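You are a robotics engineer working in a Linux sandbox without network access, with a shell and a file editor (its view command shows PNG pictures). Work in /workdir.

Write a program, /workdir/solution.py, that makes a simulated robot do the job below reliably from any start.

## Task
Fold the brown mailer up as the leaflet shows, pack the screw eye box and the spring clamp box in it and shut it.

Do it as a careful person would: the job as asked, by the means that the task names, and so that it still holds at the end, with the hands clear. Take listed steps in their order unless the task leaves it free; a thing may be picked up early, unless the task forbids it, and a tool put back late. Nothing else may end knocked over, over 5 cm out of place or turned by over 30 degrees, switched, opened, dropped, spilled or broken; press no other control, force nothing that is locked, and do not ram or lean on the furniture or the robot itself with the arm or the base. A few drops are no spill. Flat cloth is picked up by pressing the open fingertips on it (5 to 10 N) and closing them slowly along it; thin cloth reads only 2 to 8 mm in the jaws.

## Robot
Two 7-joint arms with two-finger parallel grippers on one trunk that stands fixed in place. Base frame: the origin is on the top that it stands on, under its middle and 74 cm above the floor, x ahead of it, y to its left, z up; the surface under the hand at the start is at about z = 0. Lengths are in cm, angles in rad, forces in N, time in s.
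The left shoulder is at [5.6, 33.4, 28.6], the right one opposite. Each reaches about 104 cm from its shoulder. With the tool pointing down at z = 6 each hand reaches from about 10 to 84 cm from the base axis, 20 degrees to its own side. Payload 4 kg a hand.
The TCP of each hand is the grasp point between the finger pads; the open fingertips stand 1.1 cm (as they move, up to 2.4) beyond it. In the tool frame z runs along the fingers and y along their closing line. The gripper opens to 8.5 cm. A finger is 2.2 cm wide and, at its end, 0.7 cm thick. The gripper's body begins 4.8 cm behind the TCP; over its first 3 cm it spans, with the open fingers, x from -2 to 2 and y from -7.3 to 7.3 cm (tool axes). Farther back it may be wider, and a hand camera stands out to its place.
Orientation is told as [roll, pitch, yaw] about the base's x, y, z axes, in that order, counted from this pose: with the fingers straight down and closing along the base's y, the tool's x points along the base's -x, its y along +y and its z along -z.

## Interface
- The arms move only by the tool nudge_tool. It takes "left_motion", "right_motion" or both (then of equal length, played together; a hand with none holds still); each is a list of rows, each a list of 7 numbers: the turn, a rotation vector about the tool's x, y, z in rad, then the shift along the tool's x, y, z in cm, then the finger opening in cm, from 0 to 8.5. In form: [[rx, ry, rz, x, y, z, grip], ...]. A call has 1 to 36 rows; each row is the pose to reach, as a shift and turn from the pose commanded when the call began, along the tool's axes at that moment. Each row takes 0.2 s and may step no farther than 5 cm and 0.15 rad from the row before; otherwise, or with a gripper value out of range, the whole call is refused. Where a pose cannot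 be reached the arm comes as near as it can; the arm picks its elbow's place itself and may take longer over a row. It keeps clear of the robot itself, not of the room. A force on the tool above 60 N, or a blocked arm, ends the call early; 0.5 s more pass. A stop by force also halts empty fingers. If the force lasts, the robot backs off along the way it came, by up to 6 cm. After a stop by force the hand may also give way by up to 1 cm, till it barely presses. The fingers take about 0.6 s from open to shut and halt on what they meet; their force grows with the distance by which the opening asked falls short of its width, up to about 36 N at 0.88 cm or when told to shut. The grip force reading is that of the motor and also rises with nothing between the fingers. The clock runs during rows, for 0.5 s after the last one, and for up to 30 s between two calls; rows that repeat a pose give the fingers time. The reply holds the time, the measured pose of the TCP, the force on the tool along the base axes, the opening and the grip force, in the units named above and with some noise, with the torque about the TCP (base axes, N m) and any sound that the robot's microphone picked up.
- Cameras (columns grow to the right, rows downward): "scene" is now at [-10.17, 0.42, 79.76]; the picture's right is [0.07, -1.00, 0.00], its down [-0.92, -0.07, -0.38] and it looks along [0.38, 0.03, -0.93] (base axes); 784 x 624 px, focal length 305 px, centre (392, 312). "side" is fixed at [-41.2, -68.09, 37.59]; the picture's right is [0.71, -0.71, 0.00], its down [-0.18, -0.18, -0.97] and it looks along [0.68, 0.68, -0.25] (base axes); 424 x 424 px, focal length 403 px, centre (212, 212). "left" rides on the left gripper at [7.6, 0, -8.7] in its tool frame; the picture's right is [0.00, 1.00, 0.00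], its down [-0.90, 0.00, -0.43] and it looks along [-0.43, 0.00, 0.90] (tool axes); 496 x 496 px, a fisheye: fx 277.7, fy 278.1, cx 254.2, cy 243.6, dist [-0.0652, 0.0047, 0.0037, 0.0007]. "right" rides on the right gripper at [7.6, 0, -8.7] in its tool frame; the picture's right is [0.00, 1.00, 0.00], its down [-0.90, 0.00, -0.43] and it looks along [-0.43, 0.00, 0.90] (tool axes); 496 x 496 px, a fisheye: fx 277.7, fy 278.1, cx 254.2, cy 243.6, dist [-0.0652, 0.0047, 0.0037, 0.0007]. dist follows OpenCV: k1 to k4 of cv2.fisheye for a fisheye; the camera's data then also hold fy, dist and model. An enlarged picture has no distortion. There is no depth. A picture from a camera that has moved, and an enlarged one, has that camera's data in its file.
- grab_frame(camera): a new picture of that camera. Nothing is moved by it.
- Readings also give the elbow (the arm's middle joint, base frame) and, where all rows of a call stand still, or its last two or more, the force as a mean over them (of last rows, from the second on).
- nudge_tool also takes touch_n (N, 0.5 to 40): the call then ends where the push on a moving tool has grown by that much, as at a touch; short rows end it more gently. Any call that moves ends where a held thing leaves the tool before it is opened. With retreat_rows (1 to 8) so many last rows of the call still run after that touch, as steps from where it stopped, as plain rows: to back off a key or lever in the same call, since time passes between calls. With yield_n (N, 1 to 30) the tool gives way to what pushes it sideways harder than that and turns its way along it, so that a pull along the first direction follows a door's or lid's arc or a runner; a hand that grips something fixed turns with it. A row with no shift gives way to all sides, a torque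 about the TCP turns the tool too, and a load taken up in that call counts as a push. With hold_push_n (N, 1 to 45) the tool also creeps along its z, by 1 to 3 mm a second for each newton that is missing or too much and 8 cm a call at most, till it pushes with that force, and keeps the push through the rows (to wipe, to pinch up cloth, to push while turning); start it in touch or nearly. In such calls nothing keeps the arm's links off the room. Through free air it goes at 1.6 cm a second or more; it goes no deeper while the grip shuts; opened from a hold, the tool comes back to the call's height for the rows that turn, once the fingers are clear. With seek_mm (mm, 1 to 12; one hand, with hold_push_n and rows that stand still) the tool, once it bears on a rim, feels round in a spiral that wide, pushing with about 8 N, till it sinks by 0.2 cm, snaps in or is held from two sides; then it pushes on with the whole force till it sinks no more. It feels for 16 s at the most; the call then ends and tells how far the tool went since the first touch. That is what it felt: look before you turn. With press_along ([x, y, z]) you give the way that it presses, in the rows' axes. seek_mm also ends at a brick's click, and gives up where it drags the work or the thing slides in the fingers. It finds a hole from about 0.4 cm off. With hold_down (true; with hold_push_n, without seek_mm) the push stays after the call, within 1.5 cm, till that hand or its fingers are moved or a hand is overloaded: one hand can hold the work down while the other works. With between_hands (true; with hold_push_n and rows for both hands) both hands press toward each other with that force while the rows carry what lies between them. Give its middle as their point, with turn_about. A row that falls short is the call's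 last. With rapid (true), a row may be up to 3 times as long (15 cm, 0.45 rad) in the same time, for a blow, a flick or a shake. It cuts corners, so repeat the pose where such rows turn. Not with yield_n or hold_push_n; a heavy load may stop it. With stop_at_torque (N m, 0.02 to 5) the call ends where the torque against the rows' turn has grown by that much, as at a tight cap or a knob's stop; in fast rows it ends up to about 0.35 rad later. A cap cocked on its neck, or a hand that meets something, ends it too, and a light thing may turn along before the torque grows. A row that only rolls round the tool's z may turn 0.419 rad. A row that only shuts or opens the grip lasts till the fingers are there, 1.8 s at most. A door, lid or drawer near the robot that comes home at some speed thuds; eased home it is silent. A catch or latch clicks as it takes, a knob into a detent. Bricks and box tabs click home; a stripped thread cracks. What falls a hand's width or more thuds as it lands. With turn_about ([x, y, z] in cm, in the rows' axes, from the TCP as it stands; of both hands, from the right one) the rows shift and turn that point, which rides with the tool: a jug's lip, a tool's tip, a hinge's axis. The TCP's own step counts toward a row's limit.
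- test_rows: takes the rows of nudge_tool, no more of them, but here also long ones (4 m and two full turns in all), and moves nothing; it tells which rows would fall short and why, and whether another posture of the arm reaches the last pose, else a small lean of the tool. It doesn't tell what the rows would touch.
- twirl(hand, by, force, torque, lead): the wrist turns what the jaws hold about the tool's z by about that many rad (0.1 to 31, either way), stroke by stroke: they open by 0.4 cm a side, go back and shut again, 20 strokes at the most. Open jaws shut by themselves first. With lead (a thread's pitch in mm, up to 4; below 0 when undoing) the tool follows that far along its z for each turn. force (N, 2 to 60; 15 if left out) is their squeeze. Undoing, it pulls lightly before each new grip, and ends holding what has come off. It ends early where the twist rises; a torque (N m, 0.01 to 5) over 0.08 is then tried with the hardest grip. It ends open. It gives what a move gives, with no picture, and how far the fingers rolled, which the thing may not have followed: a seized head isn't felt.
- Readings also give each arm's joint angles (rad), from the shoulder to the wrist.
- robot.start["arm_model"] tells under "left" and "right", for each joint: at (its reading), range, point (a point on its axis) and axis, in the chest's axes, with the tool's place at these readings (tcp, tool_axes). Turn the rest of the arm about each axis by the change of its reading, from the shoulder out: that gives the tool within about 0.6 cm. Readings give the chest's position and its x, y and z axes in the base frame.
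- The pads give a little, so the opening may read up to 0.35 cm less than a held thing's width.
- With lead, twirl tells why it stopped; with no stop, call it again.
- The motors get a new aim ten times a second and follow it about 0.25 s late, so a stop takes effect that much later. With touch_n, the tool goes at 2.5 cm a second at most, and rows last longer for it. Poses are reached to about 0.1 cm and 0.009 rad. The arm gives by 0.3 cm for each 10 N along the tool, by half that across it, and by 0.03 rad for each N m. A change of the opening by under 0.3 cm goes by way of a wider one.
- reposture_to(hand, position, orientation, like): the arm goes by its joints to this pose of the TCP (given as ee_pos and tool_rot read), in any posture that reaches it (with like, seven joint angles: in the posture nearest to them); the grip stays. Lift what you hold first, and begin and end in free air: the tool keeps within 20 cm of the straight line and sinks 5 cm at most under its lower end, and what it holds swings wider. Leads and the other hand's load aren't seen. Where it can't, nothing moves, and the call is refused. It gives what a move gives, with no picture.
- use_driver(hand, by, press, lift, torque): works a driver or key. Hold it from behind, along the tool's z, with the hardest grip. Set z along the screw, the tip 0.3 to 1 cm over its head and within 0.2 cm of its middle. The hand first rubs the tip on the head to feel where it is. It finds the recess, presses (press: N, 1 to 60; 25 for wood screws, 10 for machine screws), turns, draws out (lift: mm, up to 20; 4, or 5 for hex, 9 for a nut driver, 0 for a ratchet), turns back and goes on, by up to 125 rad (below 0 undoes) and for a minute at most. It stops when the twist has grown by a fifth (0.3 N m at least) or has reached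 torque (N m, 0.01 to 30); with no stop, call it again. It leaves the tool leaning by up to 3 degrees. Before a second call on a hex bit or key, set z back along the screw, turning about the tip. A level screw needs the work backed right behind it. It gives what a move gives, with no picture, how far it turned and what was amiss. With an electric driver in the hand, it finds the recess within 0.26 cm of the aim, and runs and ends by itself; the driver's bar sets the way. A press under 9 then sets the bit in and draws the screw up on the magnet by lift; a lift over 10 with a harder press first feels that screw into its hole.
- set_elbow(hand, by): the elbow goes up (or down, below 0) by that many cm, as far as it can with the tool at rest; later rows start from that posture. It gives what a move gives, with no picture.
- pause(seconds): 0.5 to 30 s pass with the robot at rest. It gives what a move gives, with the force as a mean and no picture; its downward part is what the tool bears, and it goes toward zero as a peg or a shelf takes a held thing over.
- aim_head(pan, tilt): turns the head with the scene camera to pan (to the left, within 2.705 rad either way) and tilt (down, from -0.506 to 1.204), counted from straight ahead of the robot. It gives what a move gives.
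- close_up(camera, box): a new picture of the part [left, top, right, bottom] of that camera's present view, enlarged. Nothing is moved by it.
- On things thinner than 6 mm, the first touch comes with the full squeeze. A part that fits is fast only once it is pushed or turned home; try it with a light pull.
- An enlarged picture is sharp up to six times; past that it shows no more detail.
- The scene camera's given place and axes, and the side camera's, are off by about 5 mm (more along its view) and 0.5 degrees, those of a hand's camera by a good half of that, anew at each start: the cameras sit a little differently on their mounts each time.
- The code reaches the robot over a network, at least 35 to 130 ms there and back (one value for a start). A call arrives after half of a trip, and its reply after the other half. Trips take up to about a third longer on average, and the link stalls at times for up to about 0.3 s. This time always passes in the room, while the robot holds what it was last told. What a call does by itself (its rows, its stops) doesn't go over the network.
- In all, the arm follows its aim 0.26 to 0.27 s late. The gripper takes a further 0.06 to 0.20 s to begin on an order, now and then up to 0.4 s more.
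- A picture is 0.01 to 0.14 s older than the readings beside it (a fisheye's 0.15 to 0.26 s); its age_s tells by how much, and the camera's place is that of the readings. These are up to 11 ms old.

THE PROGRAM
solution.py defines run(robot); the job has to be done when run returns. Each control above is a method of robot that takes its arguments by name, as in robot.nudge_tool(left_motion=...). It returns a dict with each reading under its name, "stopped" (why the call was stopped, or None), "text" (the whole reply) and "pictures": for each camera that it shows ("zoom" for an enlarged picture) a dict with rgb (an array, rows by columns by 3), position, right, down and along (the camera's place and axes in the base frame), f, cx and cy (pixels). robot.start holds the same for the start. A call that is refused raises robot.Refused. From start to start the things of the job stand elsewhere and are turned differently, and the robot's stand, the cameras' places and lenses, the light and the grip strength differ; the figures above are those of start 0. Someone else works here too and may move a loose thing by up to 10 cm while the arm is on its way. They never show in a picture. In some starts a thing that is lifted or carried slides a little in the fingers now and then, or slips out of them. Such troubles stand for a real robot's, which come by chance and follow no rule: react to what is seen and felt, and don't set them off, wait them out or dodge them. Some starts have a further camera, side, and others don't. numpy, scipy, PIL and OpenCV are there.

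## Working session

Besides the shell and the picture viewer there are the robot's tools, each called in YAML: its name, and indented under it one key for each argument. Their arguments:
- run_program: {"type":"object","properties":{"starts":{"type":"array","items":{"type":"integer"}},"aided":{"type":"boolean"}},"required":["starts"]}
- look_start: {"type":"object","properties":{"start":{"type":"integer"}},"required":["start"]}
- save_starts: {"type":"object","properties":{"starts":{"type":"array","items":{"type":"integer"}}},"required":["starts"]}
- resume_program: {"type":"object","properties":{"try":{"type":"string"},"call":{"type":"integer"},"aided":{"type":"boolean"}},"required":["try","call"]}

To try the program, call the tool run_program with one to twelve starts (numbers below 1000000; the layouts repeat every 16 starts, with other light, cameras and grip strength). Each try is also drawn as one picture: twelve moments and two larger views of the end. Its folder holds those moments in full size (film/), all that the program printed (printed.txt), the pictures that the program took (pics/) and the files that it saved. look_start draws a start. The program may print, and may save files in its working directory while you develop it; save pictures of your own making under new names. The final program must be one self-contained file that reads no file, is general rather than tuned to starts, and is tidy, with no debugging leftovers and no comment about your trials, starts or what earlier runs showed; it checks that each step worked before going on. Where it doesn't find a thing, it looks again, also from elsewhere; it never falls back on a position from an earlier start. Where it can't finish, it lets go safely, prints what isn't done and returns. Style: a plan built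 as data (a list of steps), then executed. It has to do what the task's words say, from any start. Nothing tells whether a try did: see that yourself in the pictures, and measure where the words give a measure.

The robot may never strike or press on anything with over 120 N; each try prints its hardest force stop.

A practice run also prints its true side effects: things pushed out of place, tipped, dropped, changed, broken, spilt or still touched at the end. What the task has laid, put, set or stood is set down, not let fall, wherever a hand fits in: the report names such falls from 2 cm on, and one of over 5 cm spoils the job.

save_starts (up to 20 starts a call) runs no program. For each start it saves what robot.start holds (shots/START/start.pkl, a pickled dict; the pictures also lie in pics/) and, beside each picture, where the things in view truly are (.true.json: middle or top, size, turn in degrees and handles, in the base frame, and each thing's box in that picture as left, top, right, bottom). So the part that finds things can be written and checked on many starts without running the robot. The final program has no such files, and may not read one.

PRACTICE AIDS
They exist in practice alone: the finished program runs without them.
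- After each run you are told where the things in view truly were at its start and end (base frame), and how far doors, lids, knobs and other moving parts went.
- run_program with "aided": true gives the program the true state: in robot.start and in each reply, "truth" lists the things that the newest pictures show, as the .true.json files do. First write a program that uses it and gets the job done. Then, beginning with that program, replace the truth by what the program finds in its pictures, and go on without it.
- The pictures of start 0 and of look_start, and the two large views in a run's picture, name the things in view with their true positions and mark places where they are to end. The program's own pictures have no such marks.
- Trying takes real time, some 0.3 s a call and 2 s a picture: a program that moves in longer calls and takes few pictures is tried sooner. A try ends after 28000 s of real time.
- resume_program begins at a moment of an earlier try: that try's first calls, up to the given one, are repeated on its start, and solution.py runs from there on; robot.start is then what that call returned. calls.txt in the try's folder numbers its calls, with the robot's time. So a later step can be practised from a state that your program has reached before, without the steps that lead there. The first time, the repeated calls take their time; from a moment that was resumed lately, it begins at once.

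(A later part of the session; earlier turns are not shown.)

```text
truly, parts that move: brown mailer right front ear turns from 90 (shut) to 0 (open) degrees: -0 at the start, -31.5 to 161 on the way, 89.5 at the end; brown mailer right inner wall turns from 90 (shut) to 0 (open) degrees: 0 at the start, 0 to 102.3 on the way, 96.6 at the end; brown mailer right wall top turns from 90 (shut) to 0 (open) degrees: 0 at the start, -0.2 to 82.6 on the way, 82.6 at the end; brown mailer right outer wall turns from 90 (shut) to 0 (open) degrees: -0 at the start, -0.4 to 90.4 on the way, 89.5 at the end; brown mailer left front ear turns from 90 (shut) to 0 (open) degrees: -0 at the start, -31.5 to 157.6 on the way, 89.5 at the end; brown mailer front wall turns from 90 (shut) to 0 (open) degrees: 0 at the start, 0 to 150.1 on the way, 88.1 at the end; brown mailer left inner wall turns from 90 (shut) to 0 (open) degrees: 0 at the start, 0 to 102.1 on the way, 97.6 at the end; brown mailer left wall top turns from 90 (shut) to 0 (open) degrees: 0 at the start, 0 to 81.6 on the way, 81.6 at the end
A setback: the ear is not between the fingers.
A setback: an arm stopped short (stopped in row 4 (left hand): the force on the tool passed its limit at 60 N (the readings are from after the stop); the commanded pose is now the measured one).
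The mailer is packed and shut.

start 500013: the program ran to its end; ended at 658 s after 392 calls; force stops 0; side effects: none; picture: runs/075_start500013/film.png
truly, at the start (base frame, cm): brown mailer middle [22.2, -9.1, 0.2], turned 70.0 degrees; screw eye box middle [22.8, -44.3, 1.0], turned -162.0 degrees; brown mailer inside top [21.8, -9.0, 0.3], turned 70.0 degrees; spring clamp box middle [9.5, 19.3, 0.9], turned 79.0 degrees; brown mailer right front ear middle [33.7, -1.3, 0.2], turned to -0.0 degrees (shut 90.0, open 0.0); brown mailer right outer wall middle [26.4, 2.2, 0.2], turned to -0.0 degrees (shut 90.0, open 0.0); brown mailer right wall top middle [27.5, 5.1, 0.2], turned to 0.0 degrees (shut 90.0, open 0.0); brown mailer right inner wall middle [28.5, 8.0, 0.2], turned to 0.0 degrees (shut 90.0, open 0.0); brown mailer front wall middle [29.8, -11.9, 0.2], turned to 0.0 degrees (shut 90.0, open 0.0); brown mailer right back ear middle [18.6, 4.3, 0.2], turned to 0.0 degrees (shut 90.0, open 0.0); brown mailer back wall middle [14.5, -6.3, 0.2], turned to -0.0 degrees (shut 90.0, open 0.0); brown mailer left front ear middle [25.7, -22.5, 0.2], turned to -0.0 degrees (shut 90.0, open 0.0); brown mailer left outer wall middle [18.0, -20.4, 0.2], turned to -0.0 degrees (shut 90.0, open 0.0); brown mailer right lid wing middle [10.5, 6.1, 0.2], turned to 0.0 degrees (shut 90.0, open 0.0); brown mailer left wall top middle [16.9, -23.3, 0.2], turned to 0.0 degrees (shut 90.0, open 0.0); brown mailer lid middle [7.0, -3.5, 0.2], turned to -0.0 degrees (shut 90.0, open 0.0)
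truly, at the end (base frame, cm): brown mailer middle [25.5, -2.9, 0.2], turned 83.0 degrees; screw eye box middle [24.5, -6.6, 1.3], turned 171.0 degrees; brown mailer inside top [25.1, -2.9, 0.3], turned 83.0 degrees; spring clamp box middle [25.2, 0.0, 1.2], turned -9.0 degrees; brown mailer right wall top middle [26.7, 6.0, 5.7], turned to 82.1 degrees (shut 90.0, open 0.0); brown mailer left wall top middle [24.4, -11.9, 5.7], turned to 80.5 degrees (shut 90.0, open 0.0); brown mailer right lid wing middle [26.6, 5.2, 3.4], turned to 88.8 degrees (shut 90.0, open 0.0); brown mailer right outer wall middle [26.8, 6.3, 2.9], turned to 89.5 degrees (shut 90.0, open 0.0); brown mailer right inner wall middle [26.7, 5.6, 3.0], turned to 97.1 degrees (shut 90.0, open 0.0); brown mailer right back ear middle [23.8, 6.4, 2.7], turned to 89.5 degrees (shut 90.0, open 0.0); brown mailer right front ear middle [29.8, 5.6, 2.8], turned to 89.5 degrees (shut 90.0, open 0.0); brown mailer left front ear middle [27.5, -12.3, 2.8], turned to 89.5 degrees (shut 90.0, open 0.0); brown mailer left lid wing middle [24.4, -11.1, 3.4], turned to 88.8 degrees (shut 90.0, open 0.0); brown mailer left outer wall middle [24.3, -12.2, 2.9], turned to 89.6 degrees (shut 90.0, open 0.0); brown mailer left inner wall middle [24.4, -11.5, 3.1], turned to 98.6 degrees (shut 90.0, open 0.0); brown mailer lid middle [25.5, -2.9, 5.4], turned to 91.1 degrees (shut 90.0, open 0.0)
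truly, parts that move: brown mailer right front ear turns from 90 (shut) to 0 (open) degrees: -0 at the start, -30.9 to 161 on the way, 89.5 at the end; brown mailer right outer wall turns from 90 (shut) to 0 (open) degrees: -0 at the start, -0 to 90.5 on the way, 89.5 at the end; brown mailer right wall top turns from 90 (shut) to 0 (open) degrees: 0 at the start, -0.3 to 91.8 on the way, 82.1 at the end; brown mailer right inner wall turns from 90 (shut) to 0 (open) degrees: 0 at the start, 0 to 110.3 on the way, 97.1 at the end; brown mailer front wall turns from 90 (shut) to 0 (open) degrees: 0 at the start, 0 to 149.8 on the way, 88.6 at the end; brown mailer right back ear turns from 90 (shut) to 0 (open) degrees: 0 at the start, -70.7 to 158.5 on the way, 89.5 at the end; brown mailer back wall turns from 90 (shut) to 0 (open) degrees: -0 at the start, -0 to 160.1 on the way, 91.4 at the end; brown mailer left front ear turns from 90 (shut) to 0 (open) degrees: -0 at the start, -30.9 to 159.7 on the way, 89.5 at the end
A setback: the screw eye box has moved.
The mailer is packed and shut.

start 500014: the program ran to its end; ended at 730 s after 412 calls; force stops 0; side effects: none; picture: runs/075_start500014/film.png
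truly, at the start (base frame, cm): brown mailer middle [19.6, -5.9, 0.2], turned 108.0 degrees; screw eye box middle [28.7, -35.0, 1.0], turned 116.0 degrees; brown mailer inside top [19.2, -6.0, 0.3], turned 108.0 degrees; spring clamp box middle [18.8, 28.5, 0.9], turned -30.0 degrees; brown mailer right front ear middle [23.6, 7.4, 0.2], turned to -0.0 degrees (shut 90.0, open 0.0); brown mailer front wall middle [27.3, -3.4, 0.2], turned to 0.0 degrees (shut 90.0, open 0.0); brown mailer left inner wall middle [25.2, -23.2, 0.2], turned to 0.0 degrees (shut 90.0, open 0.0); brown mailer left front ear middle [30.7, -14.2, 0.2], turned to -0.0 degrees (shut 90.0, open 0.0); brown mailer left wall top middle [24.3, -20.3, 0.2], turned to 0.0 degrees (shut 90.0, open 0.0); brown mailer right outer wall middle [15.8, 5.6, 0.2], turned to -0.0 degrees (shut 90.0, open 0.0); brown mailer left outer wall middle [23.3, -17.4, 0.2], turned to -0.0 degrees (shut 90.0, open 0.0); brown mailer right wall top middle [14.8, 8.5, 0.2], turned to 0.0 degrees (shut 90.0, open 0.0); brown mailer right inner wall middle [13.9, 11.4, 0.2], turned to 0.0 degrees (shut 90.0, open 0.0); brown mailer left back ear middle [15.5, -19.2, 0.2], turned to 0.0 degrees (shut 90.0, open 0.0)
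truly, at the end (base frame, cm): brown mailer middle [25.5, -3.7, 0.2], turned 84.0 degrees; screw eye box middle [24.9, -7.3, 1.3], turned 173.0 degrees; brown mailer inside top [25.1, -3.7, 0.3], turned 84.0 degrees; spring clamp box middle [25.3, -0.7, 1.2], turned -7.0 degrees; brown mailer right wall top middle [26.4, 5.2, 5.7], turned to 82.2 degrees (shut 90.0, open 0.0); brown mailer left wall top middle [24.6, -12.7, 5.7], turned to 80.9 degrees (shut 90.0, open 0.0); brown mailer right lid wing middle [26.3, 4.5, 3.4], turned to 88.8 degrees (shut 90.0, open 0.0); brown mailer right outer wall middle [26.5, 5.6, 2.9], turned to 89.5 degrees (shut 90.0, open 0.0); brown mailer right inner wall middle [26.4, 4.9, 3.0], turned to 97.0 degrees (shut 90.0, open 0.0); brown mailer right back ear middle [23.5, 5.5, 2.7], turned to 89.5 degrees (shut 90.0, open 0.0); brown mailer left front ear middle [27.7, -13.0, 2.8], turned to 89.5 degrees (shut 90.0, open 0.0); brown mailer left lid wing middle [24.7, -11.9, 3.4], turned to 88.8 degrees (shut 90.0, open 0.0); brown mailer right front ear middle [29.5, 4.9, 2.8], turned to 89.5 degrees (shut 90.0, open 0.0); brown mailer left outer wall middle [24.6, -13.0, 2.9], turned to 89.6 degrees (shut 90.0, open 0.0); brown mailer left inner wall middle [24.7, -12.3, 3.1], turned to 98.2 degrees (shut 90.0, open 0.0); brown mailer lid middle [25.5, -3.7, 5.4], turned to 91.1 degrees (shut 90.0, open 0.0)
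truly, parts that move: brown mailer right front ear turns from 90 (shut) to 0 (open) degrees: -0 at the start, -33.2 to 161.6 on the way, 89.5 at the end; brown mailer front wall turns from 90 (shut) to 0 (open) degrees: 0 at the start, 0 to 150.6 on the way, 89 at the end; brown mailer left inner wall turns from 90 (shut) to 0 (open) degrees: 0 at the start, 0 to 103.3 on the way, 98.2 at the end; brown mailer left front ear turns from 90 (shut) to 0 (open) degrees: -0 at the start, -33.2 to 158.1 on the way, 89.5 at the end; brown mailer left wall top turns from 90 (shut) to 0 (open) degrees: 0 at the start, 0 to 85.7 on the way, 80.9 at the end; brown mailer right outer wall turns from 90 (shut) to 0 (open) degrees: -0 at the start, -0 to 90.4 on the way, 89.5 at the end; brown mailer left outer wall turns from 90 (shut) to 0 (open) degrees: -0 at the start, -0 to 90.4 on the way, 89.6 at the end; brown mailer right wall top turns from 90 (shut) to 0 (open) degrees: 0 at the start, -0.2 to 82.4 on the way, 82.2 at the end
The mailer is packed and shut.

start 500015: the program ran to its end; ended at 122 s after 31 calls; force stops 0; side effects: none; picture: runs/075_start500015/film.png
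truly, at the start (base frame, cm): brown mailer middle [19.5, 4.0, 0.2], turned 46.0 degrees; screw eye box middle [19.5, 37.4, 1.0], turned 152.0 degrees; brown mailer inside top [19.2, 4.3, 0.3], turned 46.0 degrees; spring clamp box middle [18.6, -34.1, 0.9], turned 35.0 degrees; leaflet middle [45.3, -4.7, 13.3], turned -95.0 degrees; brown mailer right inner wall middle [32.3, 17.0, 0.2], turned to 0.0 degrees (shut 90.0, open 0.0); brown mailer right wall top middle [30.2, 14.9, 0.2], turned to 0.0 degrees (shut 90.0, open 0.0); brown mailer right outer wall middle [28.0, 12.7, 0.2], turned to -0.0 degrees (shut 90.0, open 0.0); brown mailer right front ear middle [33.2, 6.5, 0.2], turned to -0.0 degrees (shut 90.0, open 0.0); brown mailer right back ear middle [21.7, 17.7, 0.2], turned to 0.0 degrees (shut 90.0, open 0.0); brown mailer front wall middle [25.3, -1.7, 0.2], turned to 0.0 degrees (shut 90.0, open 0.0); brown mailer right lid wing middle [15.1, 22.7, 0.2], turned to 0.0 degrees (shut 90.0, open 0.0); brown mailer left front ear middle [17.3, -9.7, 0.2], turned to -0.0 degrees (shut 90.0, open 0.0); brown mailer back wall middle [13.7, 9.7, 0.2], turned to -0.0 degrees (shut 90.0, open 0.0)
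truly, at the end (base frame, cm): brown mailer middle [19.5, 4.0, 0.2], turned 46.0 degrees; screw eye box middle [19.5, 37.4, 1.0], turned 152.0 degrees; brown mailer inside top [19.2, 4.3, 0.3], turned 46.0 degrees; spring clamp box middle [18.6, -34.1, 0.9], turned 35.0 degrees; leaflet middle [45.3, -4.7, 13.3], turned -95.0 degrees; brown mailer right front ear middle [33.2, 6.5, 0.2], turned to -0.0 degrees (shut 90.0, open 0.0); brown mailer front wall middle [25.3, -1.7, 0.2], turned to 0.0 degrees (shut 90.0, open 0.0); brown mailer right inner wall middle [32.3, 17.0, 0.2], turned to 0.0 degrees (shut 90.0, open 0.0); brown mailer right wall top middle [30.2, 14.9, 0.2], turned to 0.0 degrees (shut 90.0, open 0.0); brown mailer right outer wall middle [28.0, 12.7, 0.2], turned to -0.0 degrees (shut 90.0, open 0.0); brown mailer left front ear middle [17.3, -9.7, 0.2], turned to -0.0 degrees (shut 90.0, open 0.0); brown mailer right back ear middle [21.7, 17.7, 0.2], turned to 0.0 degrees (shut 90.0, open 0.0); brown mailer left outer wall middle [11.1, -4.6, 0.2], turned to -0.0 degrees (shut 90.0, open 0.0); brown mailer back wall middle [13.7, 9.7, 0.2], turned to -0.0 degrees (shut 90.0, open 0.0); brown mailer left wall top middle [8.9, -6.8, 0.2], turned to 0.0 degrees (shut 90.0, open 0.0); brown mailer right lid wing middle [15.1, 22.7, 0.2], turned to 0.0 degrees (shut 90.0, open 0.0)
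truly, parts that move: brown mailer right inner wall turns from 90 (shut) to 0 (open) degrees: 0 at the start, 0 to 0 on the way, 0 at the end; brown mailer right wall top turns from 90 (shut) to 0 (open) degrees: 0 at the start, 0 to 0 on the way, 0 at the end; brown mailer right outer wall turns from 90 (shut) to 0 (open) degrees: -0 at the start, -0 to -0 on the way, -0 at the end; brown mailer right front ear turns from 90 (shut) to 0 (open) degrees: -0 at the start, -0 to -0 on the way, -0 at the end; brown mailer right back ear turns from 90 (shut) to 0 (open) degrees: 0 at the start, 0 to 0 on the way, 0 at the end; brown mailer front wall turns from 90 (shut) to 0 (open) degrees: 0 at the start, 0 to 0 on the way, 0 at the end; brown mailer right lid wing turns from 90 (shut) to 0 (open) degrees: 0 at the start, 0 to 0 on the way, 0 at the end; brown mailer left front ear turns from 90 (shut) to 0 (open) degrees: -0 at the start, -0 to -0 on the way, -0 at the end
A setback: the arms cannot work on the mailer where it lies.
A setback: the arms cannot work on the mailer where it lies.
A setback: the arms cannot work on the mailer where it lies.
A setback: the arms cannot work on the mailer where it lies.
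A setback: the arms cannot work on the mailer where it lies.
Stopped, as the arms cannot work on the mailer where it lies.
Not done: raise the front wall; raise the back wall; crease both walls; fold in the right ears; fold in the left ears; roll in the right wall; roll in the left wall; pack the screw eye box; pack the spring clamp box; fold the flap; tuck in the wings; tuck in the flap and shut the lid.

start 500016: the program ran to its end; ended at 816 s after 494 calls; force stops 0; side effects: none; picture: runs/075_start500016/film.png
truly, at the start (base frame, cm): brown mailer middle [13.2, 4.9, 0.2], turned -89.0 degrees; screw eye box middle [29.3, 31.7, 1.0], turned 101.0 degrees; brown mailer inside top [13.6, 4.9, 0.3], turned -89.0 degrees; spring clamp box middle [29.7, -36.1, 0.9], turned -130.0 degrees; leaflet middle [51.7, 7.4, 13.3], turned -88.0 degrees; brown mailer left lid wing middle [29.3, 15.3, 0.2], turned to 0.0 degrees (shut 90.0, open 0.0); brown mailer tuck flap middle [36.9, 5.3, 0.2], turned to -0.0 degrees (shut 90.0, open 0.0); brown mailer lid middle [29.3, 5.1, 0.2], turned to -0.0 degrees (shut 90.0, open 0.0); brown mailer left back ear middle [21.0, 16.4, 0.2], turned to 0.0 degrees (shut 90.0, open 0.0); brown mailer right lid wing middle [29.6, -5.1, 0.2], turned to 0.0 degrees (shut 90.0, open 0.0); brown mailer back wall middle [21.3, 5.0, 0.2], turned to -0.0 degrees (shut 90.0, open 0.0); brown mailer right back ear middle [21.4, -6.3, 0.2], turned to 0.0 degrees (shut 90.0, open 0.0); brown mailer left wall top middle [12.9, 20.1, 0.2], turned to 0.0 degrees (shut 90.0, open 0.0); brown mailer left outer wall middle [13.0, 17.0, 0.2], turned to -0.0 degrees (shut 90.0, open 0.0); brown mailer left inner wall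 middle [12.9, 23.1, 0.2], turned to 0.0 degrees (shut 90.0, open 0.0); brown mailer right inner wall middle [13.5, -13.3, 0.2], turned to 0.0 degrees (shut 90.0, open 0.0)
truly, at the end (base frame, cm): brown mailer middle [24.8, -1.2, 0.2], turned 84.0 degrees; screw eye box middle [23.9, -4.9, 1.3], turned 174.0 degrees; brown mailer inside top [24.4, -1.1, 0.3], turned 84.0 degrees; spring clamp box middle [24.6, 1.8, 1.2], turned 173.0 degrees; brown mailer right wall top middle [25.6, 7.8, 5.7], turned to 81.3 degrees (shut 90.0, open 0.0); brown mailer left wall top middle [23.9, -10.1, 5.7], turned to 82.3 degrees (shut 90.0, open 0.0); brown mailer right lid wing middle [25.5, 7.0, 3.4], turned to 88.8 degrees (shut 90.0, open 0.0); brown mailer right inner wall middle [25.6, 7.4, 3.1], turned to 97.9 degrees (shut 90.0, open 0.0); brown mailer right outer wall middle [25.7, 8.1, 2.9], turned to 89.5 degrees (shut 90.0, open 0.0); brown mailer right back ear middle [22.7, 8.1, 2.7], turned to 89.5 degrees (shut 90.0, open 0.0); brown mailer right front ear middle [28.7, 7.5, 2.8], turned to 89.5 degrees (shut 90.0, open 0.0); brown mailer left front ear middle [27.0, -10.4, 2.8], turned to 89.5 degrees (shut 90.0, open 0.0); brown mailer lid middle [24.7, -1.2, 5.4], turned to 91.1 degrees (shut 90.0, open 0.0); brown mailer left lid wing middle [23.9, -9.4, 3.4], turned to 88.8 degrees (shut 90.0, open 0.0); brown mailer left outer wall middle [23.8, -10.5, 2.9], turned to 89.5 degrees (shut 90.0, open 0.0); brown mailer left inner wall middle [23.9, -9.8, 3.0], turned to 96.9 degrees (shut 90.0, open 0.0)
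truly, parts that move: brown mailer left lid wing turns from 90 (shut) to 0 (open) degrees: 0 at the start, 0 to 90 on the way, 88.8 at the end; brown mailer tuck flap turns from 90 (shut) to 0 (open) degrees: -0 at the start, -0 to 111.8 on the way, 88.4 at the end; brown mailer lid turns from 90 (shut) to 0 (open) degrees: -0 at the start, -3.2 to 91.1 on the way, 91.1 at the end; brown mailer left back ear turns from 90 (shut) to 0 (open) degrees: 0 at the start, -68.4 to 160.9 on the way, 89.5 at the end; brown mailer right lid wing turns from 90 (shut) to 0 (open) degrees: 0 at the start, -0.5 to 89.5 on the way, 88.8 at the end; brown mailer back wall turns from 90 (shut) to 0 (open) degrees: -0 at the start, -0 to 159.5 on the way, 91.4 at the end; brown mailer right back ear turns from 90 (shut) to 0 (open) degrees: 0 at the start, -68.4 to 157 on the way, 89.5 at the end; brown mailer left wall top turns from 90 (shut) to 0 (open) degrees: 0 at the start, -0.1 to 82.4 on the way, 82.3 at the end
A setback: the spring clamp box has moved.
The mailer is packed and shut.

start 500017: the program ran to its end; ended at 554 s after 331 calls; force stops 0; side effects: none; picture: runs/075_start500017/film.png
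truly, at the start (base frame, cm): brown mailer middle [22.4, -18.3, 0.2], turned 121.0 degrees; screw eye box middle [19.0, -56.7, 1.0], turned 118.0 degrees; brown mailer inside top [22.1, -18.5, 0.3], turned 121.0 degrees; spring clamp box middle [17.7, 12.7, 0.9], turned -158.0 degrees; brown mailer right front ear middle [23.3, -4.4, 0.2], turned to -0.0 degrees (shut 90.0, open 0.0); brown mailer front wall middle [29.4, -14.1, 0.2], turned to 0.0 degrees (shut 90.0, open 0.0); brown mailer right outer wall middle [16.1, -8.0, 0.2], turned to -0.0 degrees (shut 90.0, open 0.0); brown mailer left front ear middle [35.2, -23.8, 0.2], turned to -0.0 degrees (shut 90.0, open 0.0); brown mailer right wall top middle [14.5, -5.4, 0.2], turned to 0.0 degrees (shut 90.0, open 0.0); brown mailer right inner wall middle [12.9, -2.8, 0.2], turned to 0.0 degrees (shut 90.0, open 0.0); brown mailer left outer wall middle [28.7, -28.6, 0.2], turned to -0.0 degrees (shut 90.0, open 0.0); brown mailer right back ear middle [9.7, -12.8, 0.2], turned to 0.0 degrees (shut 90.0, open 0.0); brown mailer back wall middle [15.5, -22.6, 0.2], turned to -0.0 degrees (shut 90.0, open 0.0); brown mailer left wall top middle [30.3, -31.3, 0.2], turned to 0.0 degrees (shut 90.0, open 0.0); brown mailer left inner wall middle [31.9, -33.9, 0.2], turned to 0.0 degrees (shut 90.0, open 0.0); brown mailer left back ear middle [21.5, -32.2, 0.2], turned to 0.0 degrees (shut 90.0, open 0.0)
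truly, at the end (base frame, cm): brown mailer middle [28.0, -6.1, 0.2], turned 76.0 degrees; screw eye box middle [26.8, -9.4, 1.3], turned 166.0 degrees; brown mailer inside top [27.6, -6.0, 0.3], turned 76.0 degrees; spring clamp box middle [28.3, -2.9, 1.2], turned 166.0 degrees; brown mailer left wall top middle [25.9, -14.8, 5.7], turned to 82.6 degrees (shut 90.0, open 0.0); brown mailer right wall top middle [30.1, 2.7, 5.7], turned to 80.1 degrees (shut 90.0, open 0.0); brown mailer left front ear middle [28.9, -15.5, 2.8], turned to 89.5 degrees (shut 90.0, open 0.0); brown mailer left lid wing middle [26.1, -14.1, 3.4], turned to 88.8 degrees (shut 90.0, open 0.0); brown mailer left outer wall middle [25.8, -15.1, 2.9], turned to 89.5 degrees (shut 90.0, open 0.0); brown mailer left inner wall middle [26.0, -14.5, 3.0], turned to 96.6 degrees (shut 90.0, open 0.0); brown mailer right back ear middle [27.2, 3.4, 2.7], turned to 89.5 degrees (shut 90.0, open 0.0); brown mailer right lid wing middle [29.9, 2.0, 3.4], turned to 88.9 degrees (shut 90.0, open 0.0); brown mailer right outer wall middle [30.2, 3.0, 2.9], turned to 89.6 degrees (shut 90.0, open 0.0); brown mailer right inner wall middle [30.0, 2.3, 3.1], turned to 99.0 degrees (shut 90.0, open 0.0); brown mailer lid middle [28.0, -6.0, 5.4], turned to 91.1 degrees (shut 90.0, open 0.0); brown mailer left back ear middle [23.0, -14.1, 2.7], turned to 89.5 degrees (shut 90.0, open 0.0)
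truly, parts that move: brown mailer right front ear turns from 90 (shut) to 0 (open) degrees: -0 at the start, -28.9 to 158.6 on the way, 89.5 at the end; brown mailer front wall turns from 90 (shut) to 0 (open) degrees: 0 at the start, 0 to 149.3 on the way, 88.4 at the end; brown mailer right outer wall turns from 90 (shut) to 0 (open) degrees: -0 at the start, -0.1 to 90.4 on the way, 89.6 at the end; brown mailer left front ear turns from 90 (shut) to 0 (open) degrees: -0 at the start, -28.9 to 160.8 on the way, 89.5 at the end; brown mailer right wall top turns from 90 (shut) to 0 (open) degrees: 0 at the start, -0.2 to 83 on the way, 80.1 at the end; brown mailer right inner wall turns from 90 (shut) to 0 (open) degrees: 0 at the start, 0 to 103.4 on the way, 99 at the end; brown mailer left outer wall turns from 90 (shut) to 0 (open) degrees: -0 at the start, -0 to 90.5 on the way, 89.5 at the end; brown mailer right back ear turns from 90 (shut) to 0 (open) degrees: 0 at the start, -68.8 to 159.2 on the way, 89.5 at the end
The mailer is packed and shut.

start 500018: the program ran to its end; ended at 649 s after 371 calls; force stops 0; side effects: none; picture: runs/075_start500018/film.png
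truly, at the start (base frame, cm): brown mailer middle [24.8, -12.2, 0.2], turned 114.0 degrees; screw eye box middle [19.1, -37.0, 1.0], turned 74.0 degrees; brown mailer inside top [24.4, -12.4, 0.3], turned 114.0 degrees; spring clamp box middle [21.8, 23.3, 0.9], turned 58.0 degrees; brown mailer right front ear middle [27.4, 1.4, 0.2], turned to -0.0 degrees (shut 90.0, open 0.0); brown mailer front wall middle [32.2, -8.9, 0.2], turned to 0.0 degrees (shut 90.0, open 0.0); brown mailer right outer wall middle [19.8, -1.2, 0.2], turned to -0.0 degrees (shut 90.0, open 0.0); brown mailer right wall top middle [18.5, 1.6, 0.2], turned to 0.0 degrees (shut 90.0, open 0.0); brown mailer left front ear middle [36.7, -19.3, 0.2], turned to -0.0 degrees (shut 90.0, open 0.0); brown mailer right inner wall middle [17.3, 4.4, 0.2], turned to 0.0 degrees (shut 90.0, open 0.0); brown mailer left inner wall middle [32.2, -28.8, 0.2], turned to 0.0 degrees (shut 90.0, open 0.0); brown mailer left outer wall middle [29.7, -23.2, 0.2], turned to -0.0 degrees (shut 90.0, open 0.0); brown mailer right back ear middle [12.8, -5.1, 0.2], turned to 0.0 degrees (shut 90.0, open 0.0); brown mailer back wall middle [17.3, -15.6, 0.2], turned to -0.0 degrees (shut 90.0, open 0.0); brown mailer left wall top middle [31.0, -26.1, 0.2], turned to 0.0 degrees (shut 90.0, open 0.0); brown mailer left back ear middle [22.1, -25.8, 0.2], turned to 0.0 degrees (shut 90.0, open 0.0)
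truly, at the end (base frame, cm): brown mailer middle [28.3, -6.2, 0.2], turned 81.0 degrees; screw eye box middle [27.3, -9.5, 1.3], turned -9.0 degrees; brown mailer inside top [27.9, -6.2, 0.3], turned 81.0 degrees; spring clamp box middle [28.4, -3.1, 1.2], turned -10.0 degrees; brown mailer left wall top middle [26.9, -15.1, 5.7], turned to 81.2 degrees (shut 90.0, open 0.0); brown mailer right wall top middle [29.8, 2.7, 5.7], turned to 82.2 degrees (shut 90.0, open 0.0); brown mailer left front ear middle [29.9, -15.6, 2.8], turned to 89.5 degrees (shut 90.0, open 0.0); brown mailer left lid wing middle [27.0, -14.4, 3.4], turned to 88.8 degrees (shut 90.0, open 0.0); brown mailer left outer wall middle [26.8, -15.5, 2.9], turned to 89.6 degrees (shut 90.0, open 0.0); brown mailer left inner wall middle [26.9, -14.8, 3.1], turned to 97.9 degrees (shut 90.0, open 0.0); brown mailer right back ear middle [26.8, 3.1, 2.7], turned to 89.5 degrees (shut 90.0, open 0.0); brown mailer right lid wing middle [29.6, 1.9, 3.4], turned to 88.8 degrees (shut 90.0, open 0.0); brown mailer right outer wall middle [29.8, 3.0, 2.9], turned to 89.5 degrees (shut 90.0, open 0.0); brown mailer right inner wall middle [29.7, 2.3, 3.0], turned to 97.0 degrees (shut 90.0, open 0.0); brown mailer left back ear middle [23.9, -14.7, 2.7], turned to 89.5 degrees (shut 90.0, open 0.0); brown mailer lid middle [28.3, -6.2, 5.4], turned to 91.1 degrees (shut 90.0, open 0.0)
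truly, parts that move: brown mailer right front ear turns from 90 (shut) to 0 (open) degrees: -0 at the start, -27.8 to 160.5 on the way, 89.5 at the end; brown mailer front wall turns from 90 (shut) to 0 (open) degrees: 0 at the start, 0 to 148.9 on the way, 89 at the end; brown mailer right outer wall turns from 90 (shut) to 0 (open) degrees: -0 at the start, -0 to 90.5 on the way, 89.5 at the end; brown mailer right wall top turns from 90 (shut) to 0 (open) degrees: 0 at the start, -0.2 to 91 on the way, 82.2 at the end; brown mailer left front ear turns from 90 (shut) to 0 (open) degrees: -0 at the start, -27.8 to 158.2 on the way, 89.5 at the end; brown mailer right inner wall turns from 90 (shut) to 0 (open) degrees: 0 at the start, -0.1 to 109.5 on the way, 97 at the end; brown mailer left inner wall turns from 90 (shut) to 0 (open) degrees: 0 at the start, 0 to 103.8 on the way, 97.9 at the end; brown mailer left outer wall turns from 90 (shut) to 0 (open) degrees: -0 at the start, -0 to 90.4 on the way, 89.6 at the end
The mailer is packed and shut.

start 500019: the program ran to its end; ended at 679 s after 394 calls; force stops 0; side effects: none; picture: runs/075_start500019/film.png
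truly, at the start (base frame, cm): brown mailer middle [27.8, 42.7, 0.2], turned -123.0 degrees; screw eye box middle [60.3, 56.1, 1.0], turned 28.0 degrees; brown mailer inside top [28.2, 42.5, 0.3], turned -123.0 degrees; spring clamp box middle [12.6, 10.2, 0.9], turned 116.0 degrees; brown mailer left back ear middle [40.8, 47.8, 0.2], turned to 0.0 degrees (shut 90.0, open 0.0); brown mailer back wall middle [34.6, 38.2, 0.2], turned to -0.0 degrees (shut 90.0, open 0.0); brown mailer left lid wing middle [47.0, 42.3, 0.2], turned to 0.0 degrees (shut 90.0, open 0.0); brown mailer left outer wall middle [34.5, 52.8, 0.2], turned to -0.0 degrees (shut 90.0, open 0.0); brown mailer left wall top middle [36.2, 55.4, 0.2], turned to 0.0 degrees (shut 90.0, open 0.0); brown mailer lid middle [41.3, 33.8, 0.2], turned to -0.0 degrees (shut 90.0, open 0.0); brown mailer left inner wall middle [37.9, 57.9, 0.2], turned to 0.0 degrees (shut 90.0, open 0.0); brown mailer left front ear middle [27.4, 56.6, 0.2], turned to -0.0 degrees (shut 90.0, open 0.0); brown mailer front wall middle [21.0, 47.2, 0.2], turned to 0.0 degrees (shut 90.0, open 0.0); brown mailer tuck flap middle [47.6, 29.6, 0.2], turned to -0.0 degrees (shut 90.0, open 0.0); brown mailer right lid wing middle [35.7, 25.3, 0.2], turned to 0.0 degrees (shut 90.0, open 0.0); brown mailer right back ear middle [28.2, 28.8, 0.2], turned to 0.0 degrees (shut 90.0, open 0.0)
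truly, at the end (base frame, cm): brown mailer middle [29.2, 26.7, 0.2], turned 90.0 degrees; screw eye box middle [28.8, 22.8, 1.3], turned -1.0 degrees; brown mailer inside top [28.8, 26.7, 0.3], turned 90.0 degrees; spring clamp box middle [28.9, 29.5, 1.2], turned -1.0 degrees; brown mailer left wall top middle [29.2, 17.7, 5.7], turned to 82.4 degrees (shut 90.0, open 0.0); brown mailer left lid wing middle [29.2, 18.4, 3.4], turned to 88.8 degrees (shut 90.0, open 0.0); brown mailer left front ear middle [32.3, 17.7, 2.8], turned to 89.5 degrees (shut 90.0, open 0.0); brown mailer left outer wall middle [29.2, 17.3, 2.9], turned to 89.5 degrees (shut 90.0, open 0.0); brown mailer left inner wall middle [29.2, 18.0, 3.0], turned to 96.8 degrees (shut 90.0, open 0.0); brown mailer right wall top middle [29.3, 35.7, 5.7], turned to 81.9 degrees (shut 90.0, open 0.0); brown mailer left back ear middle [26.2, 17.7, 2.7], turned to 89.5 degrees (shut 90.0, open 0.0); brown mailer lid middle [29.2, 26.7, 5.4], turned to 91.1 degrees (shut 90.0, open 0.0); brown mailer right front ear middle [32.4, 35.7, 2.8], turned to 89.5 degrees (shut 90.0, open 0.0); brown mailer right lid wing middle [29.3, 34.9, 3.4], turned to 88.8 degrees (shut 90.0, open 0.0); brown mailer right outer wall middle [29.3, 36.0, 2.9], turned to 89.5 degrees (shut 90.0, open 0.0); brown mailer right inner wall middle [29.3, 35.3, 3.0], turned to 97.3 degrees (shut 90.0, open 0.0)
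truly, parts that move: brown mailer left back ear turns from 90 (shut) to 0 (open) degrees: 0 at the start, -68.8 to 160.5 on the way, 89.5 at the end; brown mailer back wall turns from 90 (shut) to 0 (open) degrees: -0 at the start, -0 to 159.6 on the way, 91.4 at the end; brown mailer left lid wing turns from 90 (shut) to 0 (open) degrees: 0 at the start, 0 to 89.6 on the way, 88.8 at the end; brown mailer left outer wall turns from 90 (shut) to 0 (open) degrees: -0 at the start, -0 to 90.4 on the way, 89.5 at the end; brown mailer left wall top turns from 90 (shut) to 0 (open) degrees: 0 at the start, -0.2 to 97.5 on the way, 82.4 at the end; brown mailer lid turns from 90 (shut) to 0 (open) degrees: -0 at the start, -3.4 to 91.1 on the way, 91.1 at the end; brown mailer left inner wall turns from 90 (shut) to 0 (open) degrees: 0 at the start, -0.1 to 109.8 on the way, 96.8 at the end; brown mailer left front ear turns from 90 (shut) to 0 (open) degrees: -0 at the start, -34.5 to 159.8 on the way, 89.5 at the end
The mailer is packed and shut.
```

View /workdir/runs/075_start500015/film.png

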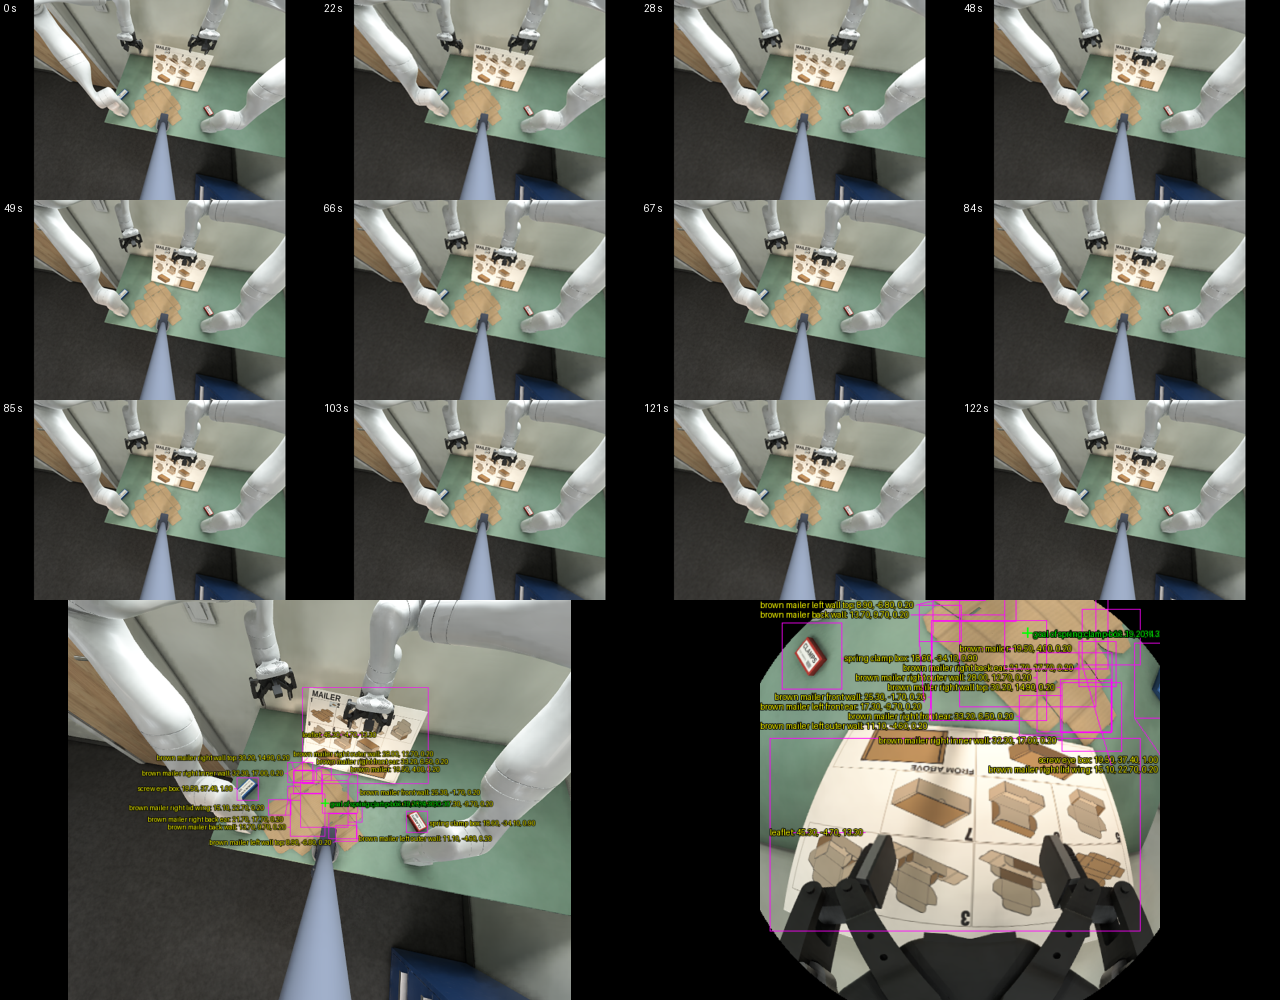

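```bash
cd /workdir && cat runs/075_start500015/calls.txt | cut -c1-200 && ls runs/075_start500015/pics && wc -l src/* && ls && cat mk dr
```

```text
1 22.5 s set_elbow
2 23.8 s set_elbow
3 24.6 s nudge_tool
4 26.9 s reposture_to
5 27.7 s nudge_tool
6 28.9 s nudge_tool
7 28.9 s grab_frame
8 29.0 s grab_frame
9 29.1 s grab_frame
10 47.5 s nudge_tool
11 48.7 s nudge_tool
12 48.8 s grab_frame
13 48.9 s grab_frame
14 48.9 s grab_frame
15 65.8 s nudge_tool
16 66.6 s nudge_tool
17 66.6 s grab_frame
18 66.7 s grab_frame
19 66.8 s grab_frame
20 84.5 s nudge_tool
21 85.3 s nudge_tool
22 85.3 s grab_frame
23 85.4 s grab_frame
24 85.5 s grab_frame
25 102.5 s nudge_tool
26 103.3 s nudge_tool
27 103.4 s grab_frame
28 103.5 s grab_frame
29 103.5 s grab_frame
30 121.2 s nudge_tool
31 121.9 s nudge_tool
000_left.json
000_left.png
000_right.json
000_right.png
000_scene.json
000_scene.png
000_side.json
000_side.png
009_scene.json
009_scene.png
010_left.json
010_left.png
011_right.json
011_right.png
015_scene.json
015_scene.png
016_left.json
016_left.png
017_right.json
017_right.png
021_scene.json
021_scene.png
022_left.json
022_left.png
023_right.json
023_right.png
027_scene.json
027_scene.png
028_left.json
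028_left.png
029_right.json
029_right.png
033_scene.json
033_scene.png
034_left.json
034_left.png
035_right.json
035_right.png
  188 src/a_base.py
  309 src/b_vision.py
   99 src/c_arm.py
  413 src/d_stages.py
  284 src/e_planner.py
  226 src/f_motion.py
  355 src/g_job.py
 1874 total
__pycache__
close050.py
dev.py
dr
dry.py
e1.py
ed.py
fin.py
geo.py
gg.py
js.py
last
lf.py
lg
lib.py
ln
looks.py
mem.py
mk
off.py
old
pics
qq.py
rect0.py
rp.py
runs
shots
sm
solution.py
src
st.py
start0
t1.py
t2.py
t3.py
t4.py
t5.py
t6.py
tops.py
v
vv
vw.py
x1.py
x2.py
x3.py
x4.py
#!/bin/bash
# ./mk final | ./mk [LAST_RANK] [MAX_TROUBLES] [stateN.pkl to resume from]
if [ "$1" = final ]; then cat src/*.py > solution.py; else (cat src/*.py | sed 's/^        if hits < max(18/        self.quality = hits, len(miss), bare\n&/; s/except Exception as trouble/except (Trouble, robot.Refused) as trouble/'; echo "LAST_RANK=${1:-10}; MAX_TROUBLES=${2:-1}; STATE='$([ -n "$3" ] && base64 -w0 $3)'"; cat dev.py $X) > solution.py; fi
python3 -m py_compile solution.py; date +%T
#!/bin/bash
export OMP_NUM_THREADS=1 OPENBLAS_NUM_THREADS=1; echo "$@" | xargs -n1 -P2 sh -c 'python3 dry.py $0 2>&1 | grep -v "^  drag" | tail -${T:-12}'
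```

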